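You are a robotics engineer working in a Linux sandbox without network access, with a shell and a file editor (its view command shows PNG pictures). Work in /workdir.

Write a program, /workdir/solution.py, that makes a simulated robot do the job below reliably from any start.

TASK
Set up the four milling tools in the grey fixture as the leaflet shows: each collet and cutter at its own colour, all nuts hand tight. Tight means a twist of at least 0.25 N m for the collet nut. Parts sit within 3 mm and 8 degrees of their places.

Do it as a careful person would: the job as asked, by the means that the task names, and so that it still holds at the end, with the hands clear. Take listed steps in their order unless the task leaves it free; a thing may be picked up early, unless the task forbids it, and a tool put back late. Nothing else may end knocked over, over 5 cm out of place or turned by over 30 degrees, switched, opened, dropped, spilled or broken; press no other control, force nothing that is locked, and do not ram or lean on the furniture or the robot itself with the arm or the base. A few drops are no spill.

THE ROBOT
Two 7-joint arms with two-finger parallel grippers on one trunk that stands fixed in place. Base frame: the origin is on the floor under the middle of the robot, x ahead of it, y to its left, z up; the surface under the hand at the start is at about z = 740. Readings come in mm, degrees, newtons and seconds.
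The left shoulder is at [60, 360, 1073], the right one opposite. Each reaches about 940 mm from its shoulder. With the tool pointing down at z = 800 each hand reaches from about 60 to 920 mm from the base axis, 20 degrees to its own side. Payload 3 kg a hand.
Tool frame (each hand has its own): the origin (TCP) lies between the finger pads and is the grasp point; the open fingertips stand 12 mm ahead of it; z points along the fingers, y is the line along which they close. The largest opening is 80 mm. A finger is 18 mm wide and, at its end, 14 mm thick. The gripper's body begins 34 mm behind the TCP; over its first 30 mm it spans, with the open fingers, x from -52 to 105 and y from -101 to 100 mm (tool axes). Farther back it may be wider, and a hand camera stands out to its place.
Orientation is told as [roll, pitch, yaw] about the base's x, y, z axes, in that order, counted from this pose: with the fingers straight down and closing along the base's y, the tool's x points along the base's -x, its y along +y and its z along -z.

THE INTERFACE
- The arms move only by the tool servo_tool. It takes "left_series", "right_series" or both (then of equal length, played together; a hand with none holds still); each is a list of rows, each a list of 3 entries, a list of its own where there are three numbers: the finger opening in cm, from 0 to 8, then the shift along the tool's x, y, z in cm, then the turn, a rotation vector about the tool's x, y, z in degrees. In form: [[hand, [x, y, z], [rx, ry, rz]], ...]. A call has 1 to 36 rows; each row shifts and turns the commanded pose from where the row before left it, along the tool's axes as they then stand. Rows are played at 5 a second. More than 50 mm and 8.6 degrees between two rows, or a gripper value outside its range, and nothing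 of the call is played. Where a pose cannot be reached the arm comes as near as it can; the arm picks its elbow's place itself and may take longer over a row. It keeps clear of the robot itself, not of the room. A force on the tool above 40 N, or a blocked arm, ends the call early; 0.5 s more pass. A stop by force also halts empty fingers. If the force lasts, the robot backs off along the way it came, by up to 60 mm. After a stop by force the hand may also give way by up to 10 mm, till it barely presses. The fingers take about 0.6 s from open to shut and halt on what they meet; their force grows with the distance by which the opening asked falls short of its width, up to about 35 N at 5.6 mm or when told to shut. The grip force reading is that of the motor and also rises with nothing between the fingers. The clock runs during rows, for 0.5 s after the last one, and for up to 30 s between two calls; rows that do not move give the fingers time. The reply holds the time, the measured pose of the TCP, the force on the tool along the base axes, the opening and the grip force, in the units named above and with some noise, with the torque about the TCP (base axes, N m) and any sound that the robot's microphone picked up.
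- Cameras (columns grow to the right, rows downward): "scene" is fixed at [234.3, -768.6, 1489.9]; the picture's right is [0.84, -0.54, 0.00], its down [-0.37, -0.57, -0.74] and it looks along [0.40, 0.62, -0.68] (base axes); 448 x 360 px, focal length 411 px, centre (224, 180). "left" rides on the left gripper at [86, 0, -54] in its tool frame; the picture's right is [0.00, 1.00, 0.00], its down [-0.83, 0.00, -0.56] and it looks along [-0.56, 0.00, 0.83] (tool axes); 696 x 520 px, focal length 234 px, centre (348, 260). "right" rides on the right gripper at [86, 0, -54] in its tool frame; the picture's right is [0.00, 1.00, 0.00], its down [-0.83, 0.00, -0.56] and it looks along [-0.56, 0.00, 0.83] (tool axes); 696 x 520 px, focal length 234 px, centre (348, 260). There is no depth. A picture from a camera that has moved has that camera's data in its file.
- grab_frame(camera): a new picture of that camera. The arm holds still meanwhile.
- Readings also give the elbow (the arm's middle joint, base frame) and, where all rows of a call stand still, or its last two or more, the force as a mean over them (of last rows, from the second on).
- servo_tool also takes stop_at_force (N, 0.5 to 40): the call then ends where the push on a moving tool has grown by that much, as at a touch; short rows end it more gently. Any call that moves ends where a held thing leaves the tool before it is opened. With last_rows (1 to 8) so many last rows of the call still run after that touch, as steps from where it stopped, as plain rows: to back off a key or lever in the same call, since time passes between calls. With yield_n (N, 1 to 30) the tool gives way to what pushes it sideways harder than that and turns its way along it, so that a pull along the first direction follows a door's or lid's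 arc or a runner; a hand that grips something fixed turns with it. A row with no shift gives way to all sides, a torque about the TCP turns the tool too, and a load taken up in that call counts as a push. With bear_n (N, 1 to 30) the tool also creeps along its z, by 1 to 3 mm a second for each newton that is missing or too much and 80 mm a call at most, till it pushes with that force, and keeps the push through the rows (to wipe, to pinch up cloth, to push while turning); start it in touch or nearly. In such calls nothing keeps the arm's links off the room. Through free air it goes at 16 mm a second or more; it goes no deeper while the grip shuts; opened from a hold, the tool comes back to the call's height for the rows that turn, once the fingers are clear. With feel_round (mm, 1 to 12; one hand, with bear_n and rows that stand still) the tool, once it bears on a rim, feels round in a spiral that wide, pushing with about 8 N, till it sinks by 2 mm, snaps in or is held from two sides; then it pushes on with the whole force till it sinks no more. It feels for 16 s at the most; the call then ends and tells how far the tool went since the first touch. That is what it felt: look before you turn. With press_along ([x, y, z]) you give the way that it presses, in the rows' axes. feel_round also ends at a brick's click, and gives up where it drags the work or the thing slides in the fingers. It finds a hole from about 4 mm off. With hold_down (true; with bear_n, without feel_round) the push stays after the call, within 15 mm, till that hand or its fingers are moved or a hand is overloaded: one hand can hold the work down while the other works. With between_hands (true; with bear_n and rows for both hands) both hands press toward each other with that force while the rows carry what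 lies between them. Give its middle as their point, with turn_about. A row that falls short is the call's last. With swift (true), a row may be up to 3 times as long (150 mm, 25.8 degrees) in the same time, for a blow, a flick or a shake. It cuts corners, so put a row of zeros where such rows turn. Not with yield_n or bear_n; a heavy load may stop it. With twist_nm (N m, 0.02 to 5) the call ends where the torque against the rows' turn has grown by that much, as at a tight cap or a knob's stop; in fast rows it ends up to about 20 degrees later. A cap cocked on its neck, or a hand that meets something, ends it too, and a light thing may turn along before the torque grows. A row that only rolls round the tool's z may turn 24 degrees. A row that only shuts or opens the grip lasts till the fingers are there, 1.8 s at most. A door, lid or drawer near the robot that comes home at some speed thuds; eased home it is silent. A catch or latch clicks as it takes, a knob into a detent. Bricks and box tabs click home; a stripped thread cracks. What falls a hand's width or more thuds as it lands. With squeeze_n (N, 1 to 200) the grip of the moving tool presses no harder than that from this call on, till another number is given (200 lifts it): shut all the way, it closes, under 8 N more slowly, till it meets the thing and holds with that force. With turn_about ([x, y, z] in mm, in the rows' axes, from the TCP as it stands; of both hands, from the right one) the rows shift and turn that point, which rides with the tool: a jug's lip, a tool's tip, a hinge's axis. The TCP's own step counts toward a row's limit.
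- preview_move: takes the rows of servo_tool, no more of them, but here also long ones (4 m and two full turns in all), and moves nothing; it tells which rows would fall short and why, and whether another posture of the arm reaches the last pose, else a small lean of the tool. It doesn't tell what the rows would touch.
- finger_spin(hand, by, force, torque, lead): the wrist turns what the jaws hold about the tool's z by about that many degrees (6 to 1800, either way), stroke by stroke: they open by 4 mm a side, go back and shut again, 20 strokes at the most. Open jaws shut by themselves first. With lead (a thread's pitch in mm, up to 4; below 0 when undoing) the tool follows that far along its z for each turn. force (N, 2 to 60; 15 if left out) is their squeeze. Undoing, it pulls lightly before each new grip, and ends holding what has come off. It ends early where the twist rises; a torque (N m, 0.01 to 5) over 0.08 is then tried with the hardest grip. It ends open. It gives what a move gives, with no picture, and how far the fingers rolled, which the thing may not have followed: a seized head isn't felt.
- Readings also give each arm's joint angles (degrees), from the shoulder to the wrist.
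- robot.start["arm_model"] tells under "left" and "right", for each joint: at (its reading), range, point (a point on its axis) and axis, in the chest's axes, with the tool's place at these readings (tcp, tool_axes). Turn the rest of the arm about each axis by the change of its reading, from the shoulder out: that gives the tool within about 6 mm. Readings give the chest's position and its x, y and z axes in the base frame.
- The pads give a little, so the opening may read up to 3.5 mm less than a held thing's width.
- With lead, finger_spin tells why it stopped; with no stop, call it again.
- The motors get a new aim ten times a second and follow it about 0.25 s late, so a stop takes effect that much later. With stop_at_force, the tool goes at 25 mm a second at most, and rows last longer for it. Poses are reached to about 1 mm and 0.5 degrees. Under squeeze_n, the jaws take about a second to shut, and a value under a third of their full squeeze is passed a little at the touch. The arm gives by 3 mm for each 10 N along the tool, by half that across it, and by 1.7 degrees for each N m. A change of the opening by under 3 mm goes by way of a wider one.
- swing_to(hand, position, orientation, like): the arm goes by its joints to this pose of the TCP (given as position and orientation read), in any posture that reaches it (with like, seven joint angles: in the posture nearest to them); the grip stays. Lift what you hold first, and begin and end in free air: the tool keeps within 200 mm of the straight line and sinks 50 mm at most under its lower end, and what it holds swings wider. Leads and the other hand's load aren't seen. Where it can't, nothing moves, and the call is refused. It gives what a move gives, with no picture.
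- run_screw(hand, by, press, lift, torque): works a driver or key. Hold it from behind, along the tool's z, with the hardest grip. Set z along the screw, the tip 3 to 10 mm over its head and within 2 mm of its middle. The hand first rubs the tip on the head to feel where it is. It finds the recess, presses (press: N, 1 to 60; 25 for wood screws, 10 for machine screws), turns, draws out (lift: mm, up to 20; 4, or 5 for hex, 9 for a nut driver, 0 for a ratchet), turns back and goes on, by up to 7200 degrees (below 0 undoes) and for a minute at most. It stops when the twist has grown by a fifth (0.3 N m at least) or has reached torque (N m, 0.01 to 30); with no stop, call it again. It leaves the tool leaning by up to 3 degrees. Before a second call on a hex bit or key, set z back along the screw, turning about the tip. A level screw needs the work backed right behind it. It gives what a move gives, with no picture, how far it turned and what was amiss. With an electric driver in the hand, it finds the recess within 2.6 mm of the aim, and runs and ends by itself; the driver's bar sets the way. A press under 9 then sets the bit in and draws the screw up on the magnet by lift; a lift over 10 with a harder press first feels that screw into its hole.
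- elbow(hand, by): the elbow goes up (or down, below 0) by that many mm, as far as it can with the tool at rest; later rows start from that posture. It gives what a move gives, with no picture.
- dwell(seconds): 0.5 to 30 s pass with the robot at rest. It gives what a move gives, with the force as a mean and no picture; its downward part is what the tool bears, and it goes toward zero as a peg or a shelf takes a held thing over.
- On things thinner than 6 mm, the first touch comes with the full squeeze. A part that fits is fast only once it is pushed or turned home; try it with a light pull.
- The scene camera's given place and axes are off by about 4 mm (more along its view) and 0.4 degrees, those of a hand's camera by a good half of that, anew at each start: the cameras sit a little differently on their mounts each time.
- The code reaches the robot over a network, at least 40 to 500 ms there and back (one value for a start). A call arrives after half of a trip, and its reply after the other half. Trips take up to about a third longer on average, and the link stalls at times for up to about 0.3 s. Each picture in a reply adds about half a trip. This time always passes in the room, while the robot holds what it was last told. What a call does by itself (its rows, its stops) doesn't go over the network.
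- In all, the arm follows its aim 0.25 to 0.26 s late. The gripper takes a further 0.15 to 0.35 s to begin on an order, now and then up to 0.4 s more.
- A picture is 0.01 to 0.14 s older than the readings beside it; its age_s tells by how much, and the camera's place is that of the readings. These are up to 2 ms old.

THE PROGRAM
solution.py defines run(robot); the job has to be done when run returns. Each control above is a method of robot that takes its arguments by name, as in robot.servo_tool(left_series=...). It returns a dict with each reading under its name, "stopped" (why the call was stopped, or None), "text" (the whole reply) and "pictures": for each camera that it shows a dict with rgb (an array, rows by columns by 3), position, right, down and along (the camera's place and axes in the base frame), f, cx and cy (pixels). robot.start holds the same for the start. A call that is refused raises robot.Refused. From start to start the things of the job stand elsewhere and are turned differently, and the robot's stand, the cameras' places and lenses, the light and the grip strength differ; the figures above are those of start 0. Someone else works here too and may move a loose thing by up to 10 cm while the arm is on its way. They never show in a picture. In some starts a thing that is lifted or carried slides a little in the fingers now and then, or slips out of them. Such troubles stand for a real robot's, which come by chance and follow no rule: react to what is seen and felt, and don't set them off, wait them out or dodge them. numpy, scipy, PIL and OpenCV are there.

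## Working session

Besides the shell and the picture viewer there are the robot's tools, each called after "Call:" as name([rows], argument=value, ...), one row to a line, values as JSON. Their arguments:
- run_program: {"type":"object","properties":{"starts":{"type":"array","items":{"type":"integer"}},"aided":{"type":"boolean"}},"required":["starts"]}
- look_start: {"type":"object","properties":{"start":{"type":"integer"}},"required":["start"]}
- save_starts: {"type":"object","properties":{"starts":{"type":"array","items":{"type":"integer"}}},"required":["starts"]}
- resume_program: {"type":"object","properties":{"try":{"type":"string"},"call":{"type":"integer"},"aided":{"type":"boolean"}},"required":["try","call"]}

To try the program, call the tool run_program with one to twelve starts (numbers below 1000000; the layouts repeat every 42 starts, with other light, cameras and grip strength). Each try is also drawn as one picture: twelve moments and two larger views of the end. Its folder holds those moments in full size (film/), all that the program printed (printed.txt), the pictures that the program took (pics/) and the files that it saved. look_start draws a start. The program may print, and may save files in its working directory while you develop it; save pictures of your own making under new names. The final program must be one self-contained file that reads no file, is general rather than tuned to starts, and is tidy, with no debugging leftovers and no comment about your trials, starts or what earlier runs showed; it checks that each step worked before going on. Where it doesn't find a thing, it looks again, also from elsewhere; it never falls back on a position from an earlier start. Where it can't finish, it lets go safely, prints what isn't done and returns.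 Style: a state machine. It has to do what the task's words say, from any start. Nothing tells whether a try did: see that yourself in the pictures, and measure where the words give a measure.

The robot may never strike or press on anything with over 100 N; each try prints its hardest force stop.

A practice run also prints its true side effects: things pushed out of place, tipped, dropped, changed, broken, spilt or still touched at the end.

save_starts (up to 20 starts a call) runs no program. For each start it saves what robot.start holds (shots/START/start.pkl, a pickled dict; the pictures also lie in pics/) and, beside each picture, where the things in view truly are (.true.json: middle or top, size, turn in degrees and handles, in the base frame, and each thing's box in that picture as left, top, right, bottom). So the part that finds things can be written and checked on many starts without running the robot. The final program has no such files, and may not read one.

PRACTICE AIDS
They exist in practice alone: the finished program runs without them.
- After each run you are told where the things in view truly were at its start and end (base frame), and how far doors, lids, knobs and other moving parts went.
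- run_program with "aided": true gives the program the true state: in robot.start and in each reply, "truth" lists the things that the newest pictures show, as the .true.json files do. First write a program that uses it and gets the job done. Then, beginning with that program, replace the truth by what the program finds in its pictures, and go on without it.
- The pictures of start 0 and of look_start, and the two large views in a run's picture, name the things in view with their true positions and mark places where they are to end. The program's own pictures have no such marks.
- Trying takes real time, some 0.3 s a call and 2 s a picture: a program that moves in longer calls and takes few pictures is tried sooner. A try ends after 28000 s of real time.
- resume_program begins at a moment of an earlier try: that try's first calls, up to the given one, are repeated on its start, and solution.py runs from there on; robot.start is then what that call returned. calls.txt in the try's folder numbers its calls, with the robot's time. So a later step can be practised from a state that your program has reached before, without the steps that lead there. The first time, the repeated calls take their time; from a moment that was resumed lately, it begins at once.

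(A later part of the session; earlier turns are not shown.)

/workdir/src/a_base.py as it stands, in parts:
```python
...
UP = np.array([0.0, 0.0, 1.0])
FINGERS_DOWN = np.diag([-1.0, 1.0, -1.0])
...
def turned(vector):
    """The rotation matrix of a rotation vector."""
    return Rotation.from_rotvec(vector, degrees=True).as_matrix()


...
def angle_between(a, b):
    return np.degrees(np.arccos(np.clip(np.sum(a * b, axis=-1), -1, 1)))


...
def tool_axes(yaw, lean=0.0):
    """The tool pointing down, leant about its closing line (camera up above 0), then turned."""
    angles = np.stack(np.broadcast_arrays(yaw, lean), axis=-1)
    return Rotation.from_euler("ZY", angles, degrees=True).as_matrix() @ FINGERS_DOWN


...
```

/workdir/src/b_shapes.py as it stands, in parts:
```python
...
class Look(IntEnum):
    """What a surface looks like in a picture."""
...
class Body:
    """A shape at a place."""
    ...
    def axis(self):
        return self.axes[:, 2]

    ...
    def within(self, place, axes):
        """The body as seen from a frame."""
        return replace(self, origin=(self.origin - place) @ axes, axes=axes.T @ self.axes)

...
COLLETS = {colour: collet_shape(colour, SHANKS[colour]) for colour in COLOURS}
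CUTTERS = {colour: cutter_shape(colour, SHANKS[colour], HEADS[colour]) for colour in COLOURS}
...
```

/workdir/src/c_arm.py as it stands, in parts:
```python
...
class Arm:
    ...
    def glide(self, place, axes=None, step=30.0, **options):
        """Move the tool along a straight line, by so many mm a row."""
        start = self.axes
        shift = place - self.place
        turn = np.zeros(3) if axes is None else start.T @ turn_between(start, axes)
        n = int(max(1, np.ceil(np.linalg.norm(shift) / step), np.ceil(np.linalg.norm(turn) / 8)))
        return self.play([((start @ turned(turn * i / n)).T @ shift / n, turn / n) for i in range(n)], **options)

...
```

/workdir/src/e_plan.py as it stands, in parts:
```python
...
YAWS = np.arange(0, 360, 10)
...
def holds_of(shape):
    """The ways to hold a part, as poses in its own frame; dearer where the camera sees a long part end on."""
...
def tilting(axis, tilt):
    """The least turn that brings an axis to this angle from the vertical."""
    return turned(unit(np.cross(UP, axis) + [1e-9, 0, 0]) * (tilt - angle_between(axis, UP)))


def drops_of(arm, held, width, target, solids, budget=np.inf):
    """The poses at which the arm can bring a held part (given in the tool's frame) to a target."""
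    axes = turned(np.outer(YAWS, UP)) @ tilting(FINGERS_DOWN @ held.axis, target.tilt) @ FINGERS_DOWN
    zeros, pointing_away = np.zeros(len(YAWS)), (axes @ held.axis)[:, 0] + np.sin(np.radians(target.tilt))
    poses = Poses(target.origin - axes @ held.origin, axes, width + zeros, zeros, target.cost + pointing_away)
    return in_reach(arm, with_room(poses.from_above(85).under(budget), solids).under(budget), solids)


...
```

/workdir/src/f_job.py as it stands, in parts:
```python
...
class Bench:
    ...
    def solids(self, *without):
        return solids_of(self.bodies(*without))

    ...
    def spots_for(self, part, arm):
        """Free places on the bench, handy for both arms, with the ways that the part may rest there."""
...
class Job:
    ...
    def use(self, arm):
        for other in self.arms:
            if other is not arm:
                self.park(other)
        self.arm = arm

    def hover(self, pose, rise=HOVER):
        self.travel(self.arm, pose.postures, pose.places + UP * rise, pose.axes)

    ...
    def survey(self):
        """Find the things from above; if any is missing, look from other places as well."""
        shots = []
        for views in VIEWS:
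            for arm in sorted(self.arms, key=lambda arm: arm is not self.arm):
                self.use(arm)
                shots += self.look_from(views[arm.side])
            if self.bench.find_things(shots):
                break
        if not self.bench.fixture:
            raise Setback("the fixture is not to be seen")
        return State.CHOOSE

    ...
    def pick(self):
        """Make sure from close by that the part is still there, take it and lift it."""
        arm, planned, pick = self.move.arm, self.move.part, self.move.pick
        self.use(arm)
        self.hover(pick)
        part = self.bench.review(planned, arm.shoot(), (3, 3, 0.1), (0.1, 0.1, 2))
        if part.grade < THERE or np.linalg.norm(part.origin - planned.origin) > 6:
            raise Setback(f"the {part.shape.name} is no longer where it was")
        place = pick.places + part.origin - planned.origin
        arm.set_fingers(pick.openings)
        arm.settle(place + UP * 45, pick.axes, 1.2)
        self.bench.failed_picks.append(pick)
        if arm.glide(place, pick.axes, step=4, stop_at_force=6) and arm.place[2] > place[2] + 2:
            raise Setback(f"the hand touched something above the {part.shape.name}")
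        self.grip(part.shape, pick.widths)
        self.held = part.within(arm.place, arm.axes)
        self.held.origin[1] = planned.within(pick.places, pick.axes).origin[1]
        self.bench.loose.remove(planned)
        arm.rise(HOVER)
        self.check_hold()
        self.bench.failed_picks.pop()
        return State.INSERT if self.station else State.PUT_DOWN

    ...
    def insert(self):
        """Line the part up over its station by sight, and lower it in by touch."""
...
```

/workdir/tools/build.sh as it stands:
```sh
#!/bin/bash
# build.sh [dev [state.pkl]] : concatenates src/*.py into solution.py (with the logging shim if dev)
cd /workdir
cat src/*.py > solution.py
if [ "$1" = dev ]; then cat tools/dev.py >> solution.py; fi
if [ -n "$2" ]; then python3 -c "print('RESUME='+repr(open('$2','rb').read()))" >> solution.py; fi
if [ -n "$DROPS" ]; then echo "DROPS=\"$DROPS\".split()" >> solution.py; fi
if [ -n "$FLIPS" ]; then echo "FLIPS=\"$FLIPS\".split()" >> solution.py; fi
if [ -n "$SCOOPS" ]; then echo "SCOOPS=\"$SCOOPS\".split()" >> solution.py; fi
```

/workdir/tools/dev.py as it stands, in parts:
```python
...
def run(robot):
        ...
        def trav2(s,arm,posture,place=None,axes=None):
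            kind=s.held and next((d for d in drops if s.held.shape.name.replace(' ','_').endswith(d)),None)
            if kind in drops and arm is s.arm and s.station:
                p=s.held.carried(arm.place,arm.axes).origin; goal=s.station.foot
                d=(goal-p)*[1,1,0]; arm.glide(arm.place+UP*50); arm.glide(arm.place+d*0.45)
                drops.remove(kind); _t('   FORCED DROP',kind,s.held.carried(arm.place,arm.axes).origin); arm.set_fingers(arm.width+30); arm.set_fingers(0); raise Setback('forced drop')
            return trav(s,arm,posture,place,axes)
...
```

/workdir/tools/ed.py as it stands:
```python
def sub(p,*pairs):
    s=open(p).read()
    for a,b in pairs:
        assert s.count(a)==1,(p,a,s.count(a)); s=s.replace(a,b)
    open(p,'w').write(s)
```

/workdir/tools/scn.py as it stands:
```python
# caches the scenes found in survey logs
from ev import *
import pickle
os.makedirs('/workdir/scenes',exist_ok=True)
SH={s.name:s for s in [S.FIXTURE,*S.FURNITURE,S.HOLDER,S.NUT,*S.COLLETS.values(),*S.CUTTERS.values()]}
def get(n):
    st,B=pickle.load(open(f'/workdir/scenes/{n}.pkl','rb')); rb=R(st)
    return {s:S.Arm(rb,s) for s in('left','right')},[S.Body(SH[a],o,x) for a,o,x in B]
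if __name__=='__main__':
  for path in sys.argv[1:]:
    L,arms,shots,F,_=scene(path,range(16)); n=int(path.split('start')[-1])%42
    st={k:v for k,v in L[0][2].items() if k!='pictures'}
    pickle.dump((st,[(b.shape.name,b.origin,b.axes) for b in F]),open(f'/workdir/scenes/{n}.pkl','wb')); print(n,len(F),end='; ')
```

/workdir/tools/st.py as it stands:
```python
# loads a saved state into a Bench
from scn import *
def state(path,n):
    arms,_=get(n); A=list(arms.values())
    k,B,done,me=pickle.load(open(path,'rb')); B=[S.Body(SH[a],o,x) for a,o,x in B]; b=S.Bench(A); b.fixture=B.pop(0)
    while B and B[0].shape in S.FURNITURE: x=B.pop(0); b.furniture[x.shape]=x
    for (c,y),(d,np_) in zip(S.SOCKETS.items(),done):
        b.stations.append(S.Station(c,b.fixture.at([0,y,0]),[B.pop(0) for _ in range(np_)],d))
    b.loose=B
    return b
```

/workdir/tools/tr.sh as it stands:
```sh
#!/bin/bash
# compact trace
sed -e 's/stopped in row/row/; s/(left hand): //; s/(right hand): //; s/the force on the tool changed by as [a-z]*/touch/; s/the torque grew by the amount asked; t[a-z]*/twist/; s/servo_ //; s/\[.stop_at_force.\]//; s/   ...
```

```bash
cd /workdir; tools/tr.sh runs/026_start46 | grep -v -E "touch z|check$|twist|seat$|proud 7|^#[0-9]* t=[0-9]* insert" | cut -c1-150
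```

```text
#0 t=0 survey
 found 3 16 least 0.59 [array([ 1.1, 1.6, -1.8, -0. , -0.1, 0.2]), array([-2.2, 1.4, -1.5, 0.2, -0.2, 0.1])]
#54 t=72 pick nut [ 822.6 -217. 752.6] right cost 3.9 w42.0 lean 30 aside
 see #58 nut g=0.72 moved [1.9 1.5 0.3] 0.3 err [1.5 1.6 0.8] tilt 0.3/0
#64 t=106 put_down
 rests [455.4 -21.5 762.3] 0.58 err [0.4 0.5 1.3] tilt 89.2/90
#83 t=136 pick nut [455.4 -21.5 762.3] right cost 2.1 w42.0 lean 31 aside
 see #88 nut g=0.45 moved [-0. 0.9 -0.3] 0.6 err [0.4 1.4 1. ] tilt 89.3/90
#93 t=154 put_down
 rests [449.8 -25.7 752.5] 0.7 err [-1.2 0.3 0.5] tilt 0.0/0
#111 t=182 pick nut [449.8 -25.7 752.5] right cost 3.6 w42.0 lean 30 aside
 see #116 nut g=0.76 moved [-2.3 -0.6 0.1] 0.2 err [-3.5 -0.3 0.6] tilt 0.2/0
#121 t=203 put_down
 rests [413.6 -10.9 752.5] 0.6 err [-0.4 0.1 -0.5] tilt 180.0/180
 FLIPPED nut
#140 t=234 pick green collet [ 815.4 -281. 757. ] right cost 3.8 w24.0 lean 30 aside
 see #144 green collet g=0.60 moved [ 0.1 2. -0.2] 0.1 err [-0.5 1.9 -0.2] tilt 0.2/0
#149 t=250 put_down
 rests [ 421.4 -138.6 747.5] 0.53 err [-0.6 -0.6 -3.5] tilt 107.1/83
#169 t=281 pick green collet [ 421.4 -138.6 747.5] right cost 5.6 w22.0 lean 23 aside
 see #173 green collet g=0.47 moved [-1.1 0.8 -0.2] 7.0 err [-1.6 0.2 -3.8] tilt 107.1/83
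#178 t=296 put_down
 rests [ 413.5 -117.9 751.3] 0.63 err [-0.5 0.1 0.3] tilt 82.0/83
#197 t=328 pick green collet [ 413.5 -117.9 751.3] right cost 9.3 w22.0 lean 48 aside
 see #201 green collet g=0.55 moved [0.5 0.6 0.2] 0.5 err [0.1 0.8 0.5] tilt 82.1/83
#207 t=346 put_down
 rests [ 416.8 -147.5 757. ] 0.71 err [-1.2 0.5 0. ] tilt 180.0/180
 FLIPPED green_collet
#226 t=378 pick nut [839.1 2.2 752.6] right cost 3.0 w42.0 lean 30 aside
 see #231 nut g=0.67 moved [-0.7 1.2 -0.2] 0.2 err [-1.5 1.3 0.4] tilt 0.2/0
#236 t=403 put_down
 rests [379.1 121.1 752.5] 0.71 err [-0.9 0.1 0.5] tilt 0.0/0
#251 t=429 pick holder [435.4 247.2 763.2] right cost 5.2 w32.0 lean 40 BLUE
 see #255 holder g=0.67 moved [-1.6 1.5 -0.2] 0.3 err [-2.2 1.7 0. ] tilt 89.8/90
 see #266 holder g=0.67 (kept 0.67 slid 0.67) moved [-2.1 1.7 -0.4] 3.5 err [0.2 1. 2. ] tilt 3.4/3
 proud 0.2 err [-0.5 -1.2 -0. ] tilt 0.0/0
#285 t=510 pick holder [516.7 178.7 761.8] left cost 6.3 w32.0 lean 23 RED
 see #292 holder g=0.67 moved [0.3 0. 0.1] 0.1 err [ 0. -0.3 -0.1] tilt 73.2/73
 see #303 holder g=0.63 (kept 0.63 slid 0.65) moved [-0.9 -1.4 0.2] 5.5 err [2. 0.3 1. ] tilt 5.6/4
 proud 0.1 err [-0.2 0. -0. ] tilt 0.0/0
#327 t=622 pick holder [807.2 359.2 762.6] left cost 2.1 w32.0 lean 10 aside
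 see #331 holder g=0.60 moved [-0.5 -0.2 -0.1] 0.3 err [-0.3 0. -0.4] tilt 90.2/90
#336 t=641 put_down
 rests [441.1 240. 762. ] 0.69 err [ 0.1 -1. -1. ] tilt 90.2/90
#354 t=670 pick holder [441.1 240. 762. ] right cost 7.7 w32.0 lean 40 GREEN
 see #361 holder g=0.68 moved [-1.5 1.9 -0.1] 0.1 err [-1.4 1. -1.1] tilt 90.2/90
 see #372 holder g=0.64 (kept 0.64 slid 0.66) moved [-0.9 1.9 -0.9] 2.6 err [-1.1 1.5 1.5] tilt 2.8/3
 proud 8.0 err [ 0.6 -0.8 -7. ] tilt 0.0/0
 proud 0.3 err [-0.4 0.2 -0. ] tilt 0.0/0
#394 t=760 pick holder [819.2 171.1 762.7] left cost 6.0 w16.0 lean 0 aside
 see #400 holder g=0.70 moved [ 0.2 -0.2 0.1] 0.3 err [ 0.4 -1. -0.2] tilt 90.5/90
#406 t=783 put_down
 rests [439.8 239.8 762.3] 0.7 err [-0.2 -1.2 -0.7] tilt 90.4/90
#423 t=808 pick holder [439.8 239.8 762.3] left cost 4.5 w32.0 lean 40 YELLOW
 see #429 holder g=0.67 moved [ 0.1 -0. 0. ] 0.1 err [-0.1 -1.3 -0.7] tilt 90.4/90
 see #440 holder g=0.66 (kept 0.66 slid 0.66) moved [-0.5 -1.6 0.2] 3.4 err [ 0.2 -1. 0.3] tilt 3.7/4
 proud 0.1 err [-0.3 0.6 -0. ] tilt 0.0/0
#467 t=925 pick yellow collet [ 559.2 -236.9 757. ] left cost 0.6 w24.0 lean 0 YELLOW
 see #471 yellow collet g=0.56 moved [ 0.2 -1.4 -0.3] 0.1 err [-0.6 -1.3 -0.2] tilt 0.1/0
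 see #480 yellow collet g=0.52 (kept 0.52 slid 0.54) moved [ 0.4 -0.4 0.9] 0.7 err [ 0.5 -0.6 1.1] tilt 0.8/0
 see #480 holder g=0.61 moved [ 0. -1.1 0.4] 0.3 err [-0.3 -0.5 0.3] tilt 0.3/0
 proud 0.2 err [-0.3 0.6 -0. ] tilt 0.0/0
#488 t=966 pick red collet [ 739.2 -166.6 757.1] right cost 1.6 w24.0 lean 0 RED
 see #493 red collet g=0.59 moved [-1.1 1.9 -0.1] 0.0 err [-1.8 2.3 0. ] tilt 0.0/0
 see #502 red collet g=0.53 (kept 0.53 slid 0.51) moved [-0.3 1.4 -0.6] 1.4 err [-2.2 0.8 -0.1] tilt 1.3/0
 see #502 holder g=0.60 moved [-1.7 1. 0.1] 0.2 err [-1.9 1. 0.1] tilt 0.2/0
 proud 0.2 err [-1.2 0. -0. ] tilt 0.0/0
#511 t=1008 pick blue collet [ 551.7 -166.7 757. ] right cost 1.8 w24.0 lean 20 BLUE
 see #516 blue collet g=0.53 moved [ 1.4 0.3 -0. ] 0.1 err [1.1 0.6 0. ] tilt 0.1/0
 see #525 blue collet g=0.39 (kept 0.39 slid 0.41) moved [1.1 0.1 0.2] 1.6 err [1.4 0.2 0.1] tilt 1.6/1
 see #525 holder g=0.61 moved [0.7 1.5 0.1] 0.2 err [0.2 0.4 0.1] tilt 0.2/0
 proud 0.3 err [ 0.5 -0.2 -0. ] tilt 0.0/0
#533 t=1049 pick green collet [ 416.8 -147.5 757. ] right cost 38.2 w22.0 lean 40 aside
 see #538 green collet g=0.48 moved [-0.5 1. 0.1] 0.2 err [-1.7 1.5 0.1] tilt 179.8/180
#544 t=1070 put_down
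 rests [ 446.2 -136. 751.4] 0.62 err [-0.8 1. 0.4] tilt 81.9/83
#563 t=1103 pick green collet [ 446.2 -136. 751.4] right cost 19.6 w37.46023801287447 lean 15 aside
 see #567 green collet g=0.57 moved [-0.1 -0.5 0.1] 0.3 err [-0.9 0.6 0.5] tilt 81.9/83
 SCOOPED green_collet w 34.2
#572 t=1134 put_down
 rests [ 443.3 -140.7 751.9] 0.65 err [-0.7 0.3 0.9] tilt 82.3/83
#589 t=1158 pick green collet [ 443.3 -140.7 751.9] left cost 6.6 w24.0 lean 32 GREEN
 see #596 green collet g=0.55 moved [ 1.2 -1.3 0.1] 0.3 err [ 0.6 -1.1 1. ] tilt 82.5/83
 see #607 green collet g=0.57 (kept 0.57 slid 0.57) moved [-1. -2.1 -0.1] 0.8 err [-0.2 -0.8 -0. ] tilt 1.0/1
 see #607 holder g=0.62 moved [ 0.8 -0.3 -0. ] 0.1 err [ 0.4 -0.1 -0. ] tilt 0.1/0
 proud 0.3 err [-0.4 -0.8 -0. ] tilt 0.0/0
#618 t=1212 pick green cutter [ 569.2 -392.2 781. ] right cost 1.5 w11.4 lean 0 GREEN
 see #623 green cutter g=0.66 moved [ 0.9 1.7 -0.2] 0.1 err [ 0.1 1.6 -0.2] tilt 0.0/0
 see #632 green cutter g=0.67 (kept 0.67 slid 0.68) moved [-0.4 1.4 0.3] 0.2 err [-0.6 2.8 0.1] tilt 0.4/0
 see #632 holder g=0.46 moved [-0.5 2. -0. ] 0.2 err [-0.9 2.3 -0.1] tilt 0.2/0
 proud 0.3 err [-0.4 -0.8 -0. ] tilt 0.0/0
#640 t=1259 pick yellow cutter [ 749.1 -394.8 780.9] right cost 0.5 w14.0 lean 0 YELLOW
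 see #643 yellow cutter g=0.69 moved [ 1.1 0.6 -0.2] 0.1 err [0.2 1.8 0.1] tilt 0.1/0
 see #652 yellow cutter g=0.57 (kept 0.57 slid 0.61) moved [ 0.5 1.9 -0. ] 1.1 err [-0.7 2.6 -0.2] tilt 1.1/2
 see #652 holder g=0.45 moved [-0.8 1.9 -0.2] 0.2 err [-1.1 2.5 -0.2] tilt 0.2/0
 proud 0.0 err [-0.3 0.6 0.5] tilt 0.0/0
#661 t=1298 pick blue cutter [ 689.1 -393.6 780.9] right cost 0.5 w15.6 lean 0 BLUE
 see #664 blue cutter g=0.65 moved [1.1 0.6 0.1] 0.1 err [0.2 1. 0. ] tilt 0.1/0
 see #673 blue cutter g=0.46 (kept 0.46 slid 0.51) moved [ 0.1 0.6 -0.8] 2.4 err [ 0.3 1.8 -0.5] tilt 2.4/1
 see #673 holder g=0.47 moved [0.1 2.6 0.1] 0.0 err [-0.4 1.4 0. ] tilt 0.0/0
 proud 0.4 err [-0.5 -1.2 -0. ] tilt 0.0/0
#683 t=1337 pick red cutter [ 629.1 -393.2 781. ] right cost 0.5 w12.0 lean 0 RED
 see #686 red cutter g=0.63 moved [0.8 1.3 0. ] 0.1 err [-0.1 1.1 -0. ] tilt 0.1/0
 FORCED DROP red_cutter [ 629.4 -165.9 901.4]
 SETBACK forced drop
#695 t=1357 recover
#696 t=1358 put_down
 SETBACK there is no way to set the red cutter down
#696 t=1358 recover
#697 t=1359 put_down
 SETBACK there is no way to set the red cutter down
#697 t=1359 recover
#698 t=1361 put_down
 SETBACK there is no way to set the red cutter down
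#698 t=1361 recover
#699 t=1362 put_down
 SETBACK there is no way to set the red cutter down
#699 t=1362 recover
#700 t=1363 put_down
 SETBACK there is no way to set the red cutter down
#700 t=1363 recover
#701 t=1364 put_down
 SETBACK there is no way to set the red cutter down
#701 t=1364 recover
#702 t=1366 put_down
 SETBACK there is no way to set the red cutter down
#702 t=1366 recover
#703 t=1367 put_down
 SETBACK there is no way to set the red cutter down
#703 t=1367 recover
#704 t=1368 put_down
 SETBACK there is no way to set the red cutter down
#704 t=1368 recover
#705 t=1370 put_down
 SETBACK there is no way to set the red cutter down
#705 t=1370 recover
#706 t=1371 put_down
 SETBACK there is no way to set the red cutter down
#706 t=1371 finish
end #711 t=1391 setbacks 12
```

View /workdir/runs/026_start46/film.png

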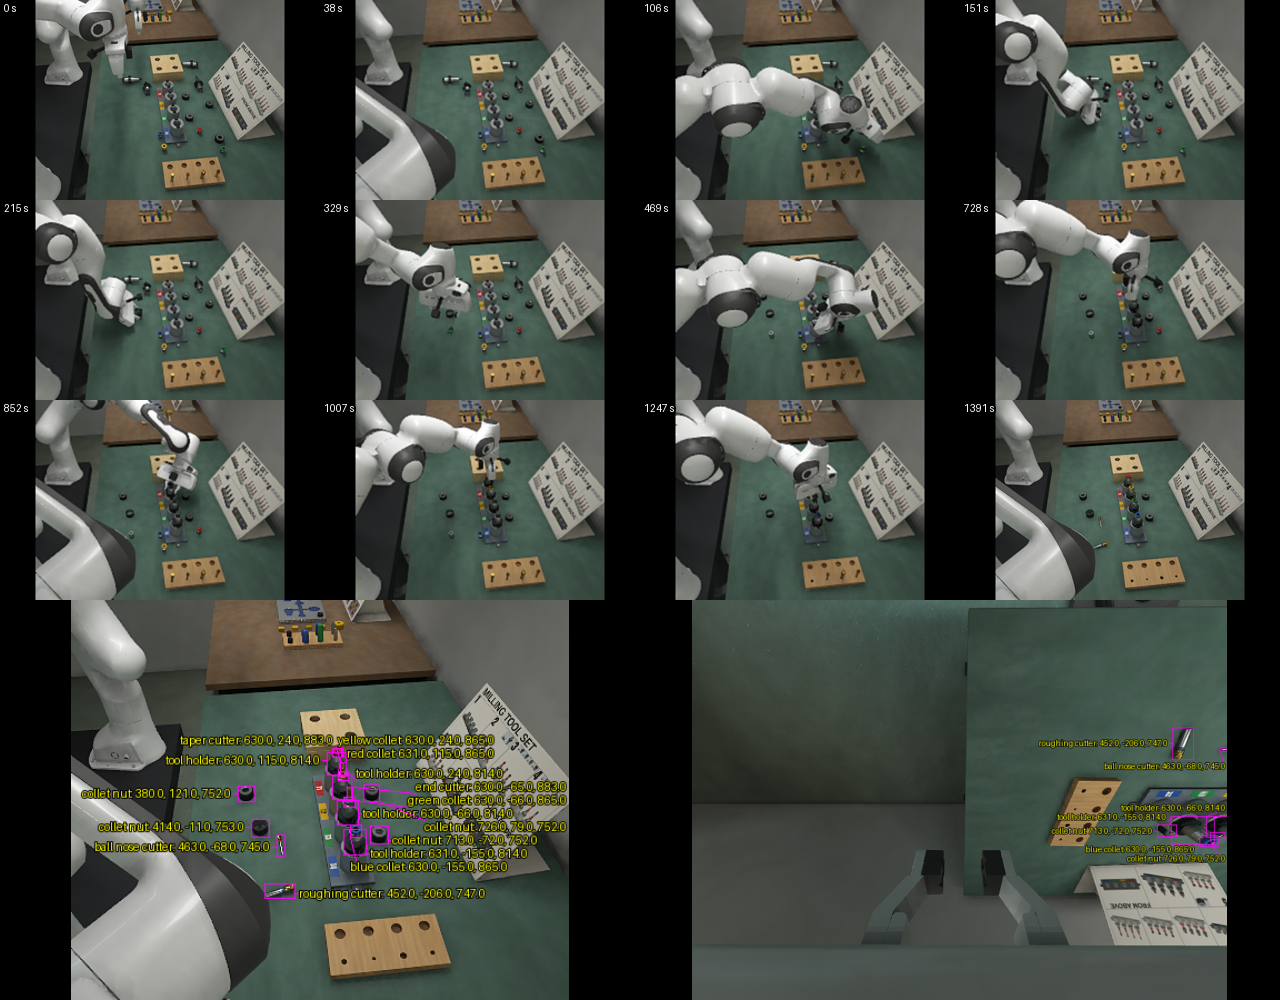

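```bash
cd /workdir && python3 - <<'EOF'
import sys; sys.path.insert(0,'tools')
from ed import sub
sub('src/e_plan.py',
("""    axes = turned(np.outer(YAWS, UP)) @ tilting(FINGERS_DOWN @ held.axis, target.tilt) @ FINGERS_DOWN
""","""    base = tool_axes(0, 30 if target.tilt and abs(held.axis[2]) > 0.97 else 0)
    axes = turned(np.outer(YAWS, UP)) @ tilting(base @ held.axis, target.tilt) @ base
"""))
sub('src/f_job.py',
("""        self.use(arm)
        self.hover(pick)
""","""        self.use(arm)
        self.bench.failed_picks.append(pick)
        self.hover(pick)
"""),
("""        self.bench.failed_picks.append(pick)
        if arm.glide(""","""        if arm.glide("""))
sub('tools/dev.py',
("d=(goal-p)*[1,1,0]; arm.glide(arm.place+UP*50); arm.glide(arm.place+d*0.45)","arm.glide(arm.place+UP*50); arm.glide(arm.place+[-50,0,0])"))
EOF
cd tools && cat > /tmp/q3.py <<'EOF'
import sys; sys.path.insert(0,'/workdir/tools')
from st import *
b=state('/workdir/runs/026_start46/state0683.pkl',4)
rng=np.random.default_rng(0)
for shape in [S.CUTTERS[S.Look.RED],S.CUTTERS[S.Look.BLUE],S.COLLETS[S.Look.RED],S.NUT,S.HOLDER]:
    H=S.holds_of(shape); bad=[]
    for i in range(0,len(H),max(1,len(H)//40)):
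        h=H[i]; held=S.Body(shape,np.zeros(3),S.turned(rng.normal(size=3))).within(h.places,h.axes)
        for arm in b.arms[1:]:
            for ax in ([np.eye(3)]):
                T=b.spots_for(S.Body(shape,np.zeros(3),ax),arm)
                c=min(S.drops_of(arm,held,h.widths,t,b.solids()).least for t in T)
                if c==np.inf: bad.append((h.widths,round(S.angle_between(held.axis,-S.UP))))
    print(shape.name,len(H),bad)
EOF
python3 /tmp/q3.py
```

```text
red cutter 87 [(np.int64(12), 150), (np.int64(12), 149), (np.int64(12), 141), (np.int64(12), 130), (np.int64(12), 121), (np.int64(12), 110), (np.int64(12), 100), (np.int64(12), 119), (np.int64(12), 130)]
blue cutter 84 [(np.float64(15.6), 151), (np.float64(15.6), 141), (np.float64(15.6), 100)]
red collet 166 [(np.int64(24), 142), (np.int64(24), 111), (np.int64(22), 150)]
collet nut 181 [(np.int64(42), 150)]
tool holder 139 []
```

```bash
cd /workdir && DROPS="red_cutter" FLIPS="nut" tools/build.sh dev && python3 -m py_compile solution.py
```

```text
(no output)
```

Call:
run_program(starts=[55], aided=true)

```text
start 55: the program ran to its end; ended at 1792 s after 1072 calls; force stops 0; side effects: none; picture: runs/027_start55/film.png
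truly, at the start (base frame, mm): tool holder middle [543.0, 133.0, 763.0], turned 163.0 degrees; red collet middle [728.0, -495.0, 757.0], turned 39.0 degrees; ball nose cutter middle [644.0, -641.0, 779.0], turned 164.0 degrees; tool holder middle [545.0, 11.0, 763.0], turned -133.0 degrees; yellow collet middle [602.0, -567.0, 763.0], turned 164.0 degrees; taper cutter middle [759.0, -674.0, 781.0], turned 164.0 degrees; tool holder middle [590.0, -138.0, 763.0], turned -110.0 degrees; green collet middle [912.0, -590.0, 757.0], turned -128.0 degrees; end cutter middle [586.0, -625.0, 781.0], turned 164.0 degrees; tool holder middle [729.0, 259.0, 763.0], turned -156.0 degrees; blue collet middle [746.0, -404.0, 757.0], turned -14.0 degrees; roughing cutter middle [701.0, -658.0, 780.0], turned 164.0 degrees; collet nut middle [780.0, -173.0, 752.0], turned -169.0 degrees; collet nut middle [870.0, -200.0, 752.0], turned 156.0 degrees; collet nut middle [765.0, -254.0, 752.0], turned 162.0 degrees; collet nut middle [852.0, -370.0, 752.0], turned -146.0 degrees
truly, at the end (base frame, mm): tool holder middle [680.0, -315.0, 814.0], turned 91.0 degrees; red collet middle [680.0, -135.0, 865.0], turned 79.0 degrees; ball nose cutter middle [593.0, -643.0, 793.0], turned 164.0 degrees; tool holder middle [680.0, -135.0, 814.0], turned -92.0 degrees; yellow collet middle [679.0, -226.0, 865.0], turned -148.0 degrees; taper cutter middle [679.0, -227.0, 883.0], turned 165.0 degrees; tool holder middle [680.0, -406.0, 814.0], turned 89.0 degrees; green collet middle [679.0, -314.0, 865.0], turned -84.0 degrees; end cutter middle [679.0, -314.0, 883.0], turned -134.0 degrees; tool holder middle [680.0, -226.0, 814.0], turned -90.0 degrees; blue collet middle [680.0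, -406.0, 865.0], turned 6.0 degrees; roughing cutter middle [680.0, -407.0, 882.0], turned -175.0 degrees; collet nut middle [780.0, -173.0, 752.0], turned -169.0 degrees; collet nut middle [870.0, -200.0, 752.0], turned 156.0 degrees; collet nut middle [765.0, -254.0, 752.0], turned 162.0 degrees; collet nut middle [362.0, -71.0, 753.0], turned -146.0 degrees
Setback in pick: the tool holder is no longer where it was
Setback in put_down: the right arm was stopped: stopped in row 2 (right hand): the held thing left the tool; the commanded pose is now the measured one
Setback in insert: the right arm was stopped: stopped in row 2 (right hand): the held thing left the tool; the commanded pose is now the measured one
Setback in insert: forced drop
Setback in pick: the red cutter is no longer where it was
Setback in pick: the red cutter is no longer where it was
Setback in pick: the red cutter is no longer where it was
Setback in pick: the red cutter is no longer where it was
Setback in pick: the red cutter is no longer where it was
No part that is due can be found and reached.
Setback in pick: the red cutter is no longer where it was
Not done at the red socket: red cutter, collet nut.
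Not done at the yellow socket: collet nut.
Not done at the green socket: collet nut.
Not done at the blue socket: collet nut.
```

```bash
cd /workdir; tools/tr.sh runs/027_start55 | grep -v -E "touch z|check$|twist|seat$|proud 7|^#[0-9]* t=[0-9]* insert" | cut -c1-150; ls runs/027_start55 runs/027_start55/film
```

```text
#0 t=0 survey
 found 3 16 least 0.57 [array([ 1.3, 0.4, -2.7, 0.2, -0.4, 0.3]), array([-0.7, -1.4, -0. , -0.1, -0. , -0. ])]
#53 t=64 pick nut [ 851.5 -370.4 752.5] right cost 3.6 w42.0 lean 30 aside
 see #57 nut g=0.74 moved [0.1 0.4 0.1] 0.1 err [-0.4 -0. 0.6] tilt 0.2/0
#65 t=94 put_down
 rests [361. -71.4 752.5] 0.62 err [-1. -0.4 -0.5] tilt 180.0/180
 FLIPPED nut
#84 t=122 pick holder [544.1 133.6 762.2] right cost 3.8 w32.0 lean 30 GREEN
 see #88 holder g=0.67 moved [-1.6 -1.2 0.1] 0.3 err [-0.5 -0.7 -0.7] tilt 90.3/90
 see #100 holder g=0.65 (kept 0.65 slid 0.64) moved [-0.6 -0.9 -0.9] 1.0 err [-0.8 -0.2 0.1] tilt 1.1/1
 proud 0.3 err [-0.6 -0.8 0. ] tilt 0.0/0
#121 t=205 pick holder [545.1 11.9 763. ] left cost 4.6 w32.0 lean 41 RED
 see #127 holder g=0.69 moved [ 0.4 -0.9 -0. ] 0.7 err [ 0.5 0. -0. ] tilt 91.4/90
 see #138 holder g=0.63 (kept 0.63 slid 0.63) moved [ 2.9 -0.6 1.4] 4.4 err [0.7 0.3 0. ] tilt 4.2/5
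 proud 0.4 err [-0.4 0. 0. ] tilt 0.0/0
#160 t=290 pick holder [730.7 259.3 763. ] left cost 3.1 w28.0 lean 14 aside
 see #164 holder g=0.14 moved [13.6 -4.6 -0. ] 0.4 err [-64.7 1.7 -0. ] tilt 89.8/90
 SETBACK the holder is no longer where it was
#164 t=298 recover
#166 t=301 survey
 found 3 14 least 0.56 [array([ 1.3, 0.4, -2.7, 0.2, -0.4, 0.3]), array([-0.7, -1.4, -0. , -0.1, -0. , -0. ])]
#218 t=364 pick holder [810.8 252.6 763.4] left cost 2.7 w28.0 lean 10 aside
 see #223 holder g=0.75 moved [-0.8 -0.3 -0.1] 0.2 err [ 1. -0.7 0.4] tilt 90.1/90
#228 t=402 put_down
 rests [466.3 20.5 763.6] 0.76 err [1.3 0.5 0.6] tilt 90.4/90
#245 t=427 pick holder [466.3 20.5 763.6] left cost 3.5 w32.0 lean 40 YELLOW
 see #250 holder g=0.71 moved [-0.5 -0.6 -0. ] 0.2 err [ 0.8 -0. 0.5] tilt 90.3/90
 see #260 holder g=0.66 (kept 0.66 slid 0.66) moved [ 1.6 -0.8 0.7] 1.2 err [ 0.8 -0.1 -0.1] tilt 1.3/2
 proud 0.2 err [-0.5 0.6 0. ] tilt 0.0/0
#285 t=510 pick holder [ 589.6 -138.1 762.9] right cost 4.7 w16.0 lean 10 aside
 see #289 holder g=0.67 moved [ 0.1 -0.4 -0.2] 0.5 err [-0.3 -0.6 -0.2] tilt 90.3/90
#296 t=528 put_down
 #299 [] row 2 the held thing left the tool; the comma z 907.7 F [-0.4, -0.7, -0.5] w 0.0 
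 SETBACK the right arm was stopped: row 2 the held thing left the tool; the commanded pose is now the measured one
#299 t=531 recover
#301 t=534 survey
 found 3 13 least 0.58 [array([ 1.3, 0.4, -2.7, 0.2, -0.4, 0.3]), array([-0.7, -1.4, -0. , -0.1, -0. , -0. ])]
#352 t=598 pick holder [393.9 103.7 762.3] right cost 3.9 w32.0 lean 40 BLUE
 see #359 holder g=0.69 moved [-1. -1.8 0.1] 0.4 err [-1.1 -0.1 -0.7] tilt 90.4/90
 #365 [] row 2 the held thing left the tool; the comma z 839.3 F [-1.2, -0.3, 0.9] w 0.0 
 SETBACK the right arm was stopped: row 2 the held thing left the tool; the commanded pose is now the measured one
#365 t=643 recover
#367 t=646 survey
 found 3 13 least 0.57 [array([ 1.3, 0.4, -2.7, 0.2, -0.4, 0.3]), array([-0.7, -1.4, -0. , -0.1, -0. , -0. ])]
#419 t=712 pick holder [477.4 42.5 761. ] right cost 4.9 w32.0 lean 34 BLUE
 see #426 holder g=0.72 moved [-0.7 -1.6 -0. ] 0.7 err [-0.3 -0.1 -1. ] tilt 73.8/73
 see #437 holder g=0.69 (kept 0.69 slid 0.70) moved [-1. -0.6 -0.7] 1.0 err [-1.6 0.2 0.1] tilt 1.2/2
 proud 0.2 err [-0.7 -0.2 -0. ] tilt 0.0/0
#459 t=822 pick red collet [ 727.9 -495. 757. ] right cost 0.7 w24.0 lean 0 RED
 see #463 red collet g=0.62 moved [-0.6 -0.5 0. ] 0.2 err [-0.8 -0.5 0.1] tilt 0.2/0
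 see #473 red collet g=0.57 (kept 0.57 slid 0.58) moved [-0.8 -0.5 -0.5] 0.4 err [-1.4 -1.4 -0.4] tilt 0.6/1
 see #473 holder g=0.60 moved [-0.6 -0.2 0.1] 0.4 err [-1.1 -0.2 0.1] tilt 0.4/0
 proud 0.1 err [-0.4 0. 0. ] tilt 0.0/0
#481 t=863 pick yellow collet [ 601.9 -566.7 762.9] right cost 1.0 w24.0 lean 0 YELLOW
 see #486 yellow collet g=0.57 moved [ 0.1 -1. -0. ] 0.1 err [-0. -0.7 -0.2] tilt 0.1/0
 see #495 yellow collet g=0.48 (kept 0.48 slid 0.50) moved [ 0. -0.2 -0.5] 0.7 err [ 0.3 -0.6 -0.9] tilt 0.7/1
 see #495 holder g=0.56 moved [ 0.1 -0.6 0.4] 0.3 err [-0.4 0.1 0.4] tilt 0.3/0
 proud 0.2 err [0.5 0.6 0. ] tilt 0.0/0
#504 t=905 pick blue collet [ 745.8 -404. 756.9] right cost 3.4 w24.0 lean 30 BLUE
 see #508 blue collet g=0.57 moved [-0.5 -0.5 -0. ] 0.2 err [-0.8 -0.4 -0.1] tilt 0.2/0
 see #518 blue collet g=0.55 (kept 0.55 slid 0.55) moved [-1.8 -0.3 -0.8] 2.3 err [-2.6 -0.4 -1. ] tilt 2.6/0
 see #518 holder g=0.61 moved [-0.3 -0.1 -0.1] 0.3 err [-1.1 -0.3 -0.1] tilt 0.3/0
 proud 0.2 err [-1.7 -0.2 -0. ] tilt 0.0/0
#527 t=945 pick green collet [ 911.5 -589.6 757.2] right cost 6.1 w24.0 lean 30 GREEN
 see #531 green collet g=0.55 moved [-0.9 -1. -0.2] 0.0 err [-1.4 -0.6 -0. ] tilt 0.0/0
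 see #541 green collet g=0.55 (kept 0.55 slid 0.59) moved [-0.3 -0.4 -2. ] 0.6 err [-0.9 -0.7 -1.6] tilt 0.8/0
 see #541 holder g=0.41 moved [-0.6 0.7 -0.2] 0.2 err [-1.2 -0.1 -0.2] tilt 0.2/0
 proud 0.3 err [-0.6 -0.8 0. ] tilt 0.0/0
#550 t=984 pick green cutter [ 585.4 -625.2 781. ] right cost 0.5 w11.4 lean 0 GREEN
 see #553 green cutter g=0.63 moved [-0.4 0. -0. ] 0.2 err [-0.9 -0.2 -0. ] tilt 0.2/0
 see #562 green cutter g=0.68 (kept 0.68 slid 0.69) moved [-2. -0.5 -0.9] 0.8 err [-2.7 -0.1 -1.2] tilt 0.9/1
 see #562 holder g=0.53 moved [-0.3 0.6 0.1] 0.3 err [-0.9 -0.1 0.1] tilt 0.3/0
 #565 ['feel_round'] None z 902.4 F [1.0, -0.8, 6.9] w 11.5 
 proud 0.2 err [ 0.4 -1.8 0. ] tilt 0.0/0
#572 t=1038 pick blue cutter [ 700.9 -657.7 781.2] right cost 0.5 w15.6 lean 0 BLUE
 see #575 blue cutter g=0.63 moved [-0.4 -0. -0.1] 0.1 err [-0.5 0.3 0.1] tilt 0.1/0
 see #584 blue cutter g=0.61 (kept 0.61 slid 0.61) moved [-1.1 0.8 -0.8] 0.5 err [-1.8 0.5 -1.5] tilt 0.5/1
 see #584 holder g=0.51 moved [ 0.1 0.3 -0.2] 0.2 err [-0.7 0.2 -0.2] tilt 0.2/0
 proud 0.0 err [-0.7 0.8 -0. ] tilt 0.0/0
#595 t=1076 pick red cutter [ 643. -641.2 781. ] right cost 0.5 w12.0 lean 0 RED
 see #598 red cutter g=0.67 moved [-0.4 0. -0.1] 0.2 err [-1.4 -0.1 -0.1] tilt 0.2/0
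 FORCED DROP red_cutter [ 593.3 -640.6 900.6]
 SETBACK forced drop
#608 t=1094 recover
#610 t=1097 survey
 found 3 6 least 0.51 [array([ 1.3, 0.4, -2.7, 0.2, -0.4, 0.3]), array([-0.7, -1.4, -0. , -0.1, -0. , -0. ])]
#661 t=1160 pick red cutter [ 598.6 -657.1 781. ] right cost 1.5 w12.0 lean 0 RED
 see #666 red cutter g=0.27 moved [-4.3 3.4 0.2] 0.2 err [ 1.3 -10.7 -13.8] tilt 0.2/0
 SETBACK the red cutter is no longer where it was
#666 t=1180 recover
#668 t=1182 survey
 found 3 6 least 0.51 [array([ 1.3, 0.4, -2.7, 0.2, -0.4, 0.3]), array([-0.7, -1.4, -0. , -0.1, -0. , -0. ])]
#719 t=1246 pick yellow cutter [ 758.9 -674. 781.1] right cost 1.5 w14.0 lean 0 YELLOW
 see #725 yellow cutter g=0.69 moved [-0.5 -0. -0.1] 0.1 err [-0.6 0. 0.5] tilt 0.1/0
 see #735 yellow cutter g=0.56 (kept 0.56 slid 0.52) moved [-0.8 1.3 0.5] 1.1 err [-1.1 -0.8 0.1] tilt 1.2/0
 see #735 holder g=0.47 moved [-0.3 -0.5 -0.2] 0.1 err [-0.9 0.2 -0.2] tilt 0.1/0
 proud 0.1 err [0.5 1.6 0.5] tilt 0.0/0
#743 t=1303 pick red cutter [ 598.7 -657. 781. ] right cost 0.5 w12.0 lean 0 RED
 see #747 red cutter g=0.64 moved [ 2.3 17.3 -0.1] 0.0 err [ 8. 3.3 -14.1] tilt 0.0/0
 SETBACK the red cutter is no longer where it was
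#747 t=1310 recover
#749 t=1313 survey
 found 3 5 least 0.5 [array([ 1.3, 0.4, -2.7, 0.2, -0.4, 0.3]), array([-0.7, -1.4, -0. , -0.1, -0. , -0. ])]
#800 t=1376 pick red cutter [ 596.1 -651.4 781. ] right cost 3.2 w12.0 lean 30 RED
 see #805 red cutter g=0.47 moved [-12.9 14.3 -0. ] 0.2 err [ -9.8 5.9 -14. ] tilt 0.2/0
 SETBACK the red cutter is no longer where it was
#805 t=1398 recover
#807 t=1400 survey
 found 3 5 least 0.49 [array([ 1.3, 0.4, -2.7, 0.2, -0.4, 0.3]), array([-0.7, -1.4, -0. , -0.1, -0. , -0. ])]
#859 t=1466 pick red cutter [ 596.1 -651.2 781. ] right cost 3.2 w12.0 lean 30 RED
 see #864 red cutter g=0.29 moved [-2.6 10.8 -0.1] 0.1 err [ 0.5 2.6 -14.1] tilt 0.1/0
 SETBACK the red cutter is no longer where it was
#864 t=1484 recover
#866 t=1487 survey
 found 3 5 least 0.51 [array([ 1.3, 0.4, -2.7, 0.2, -0.4, 0.3]), array([-0.7, -1.4, -0. , -0.1, -0. , -0. ])]
#917 t=1550 pick red cutter [ 598.4 -656.6 781. ] right cost 3.5 w12.0 lean 30 RED
 see #923 red cutter g=0.59 moved [7.1 4.5 0. ] 0.0 err [ 12.6 -9.1 -14. ] tilt 0.0/0
 SETBACK the red cutter is no longer where it was
#923 t=1568 recover
#925 t=1570 survey
 found 3 4 least 0.61 [array([ 1.3, 0.4, -2.7, 0.2, -0.4, 0.3]), array([-0.7, -1.4, -0. , -0.1, -0. , -0. ])]
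#1013 t=1694 survey
 found 3 5 least 0.48 [array([ 1.3, 0.4, -2.7, 0.2, -0.4, 0.3]), array([-0.7, -1.4, -0. , -0.1, -0. , -0. ])]
#1064 t=1768 pick red cutter [ 596. -651.2 781. ] right cost 3.8 w12.0 lean 30 RED
 see #1069 red cutter g=0.50 moved [-1.8 11.4 -0. ] 0.3 err [ 1.2 3.2 -14. ] tilt 0.2/0
 SETBACK the red cutter is no longer where it was
#1069 t=1787 recover
#1071 t=1790 finish
end #1072 t=1792 setbacks 10
runs/027_start55:
calls.txt
film
film.png
log.pkl
pics
printed.txt
reviews.pkl
solution.py
state0053.pkl
state0084.pkl
state0121.pkl
state0160.pkl
state0218.pkl
state0245.pkl
state0285.pkl
state0352.pkl
state0419.pkl
state0459.pkl
state0481.pkl
state0504.pkl
state0527.pkl
state0550.pkl
state0572.pkl
state0595.pkl
state0661.pkl
state0719.pkl
state0743.pkl
state0800.pkl
state0859.pkl
state0917.pkl
state1013.pkl
state1064.pkl
trace.txt

runs/027_start55/film:
00_0s.png
01_36s.png
02_98s.png
03_153s.png
04_260s.png
05_388s.png
06_622s.png
07_868s.png
08_1079s.png
09_1261s.png
10_1562s.png
11_1792s.png
```

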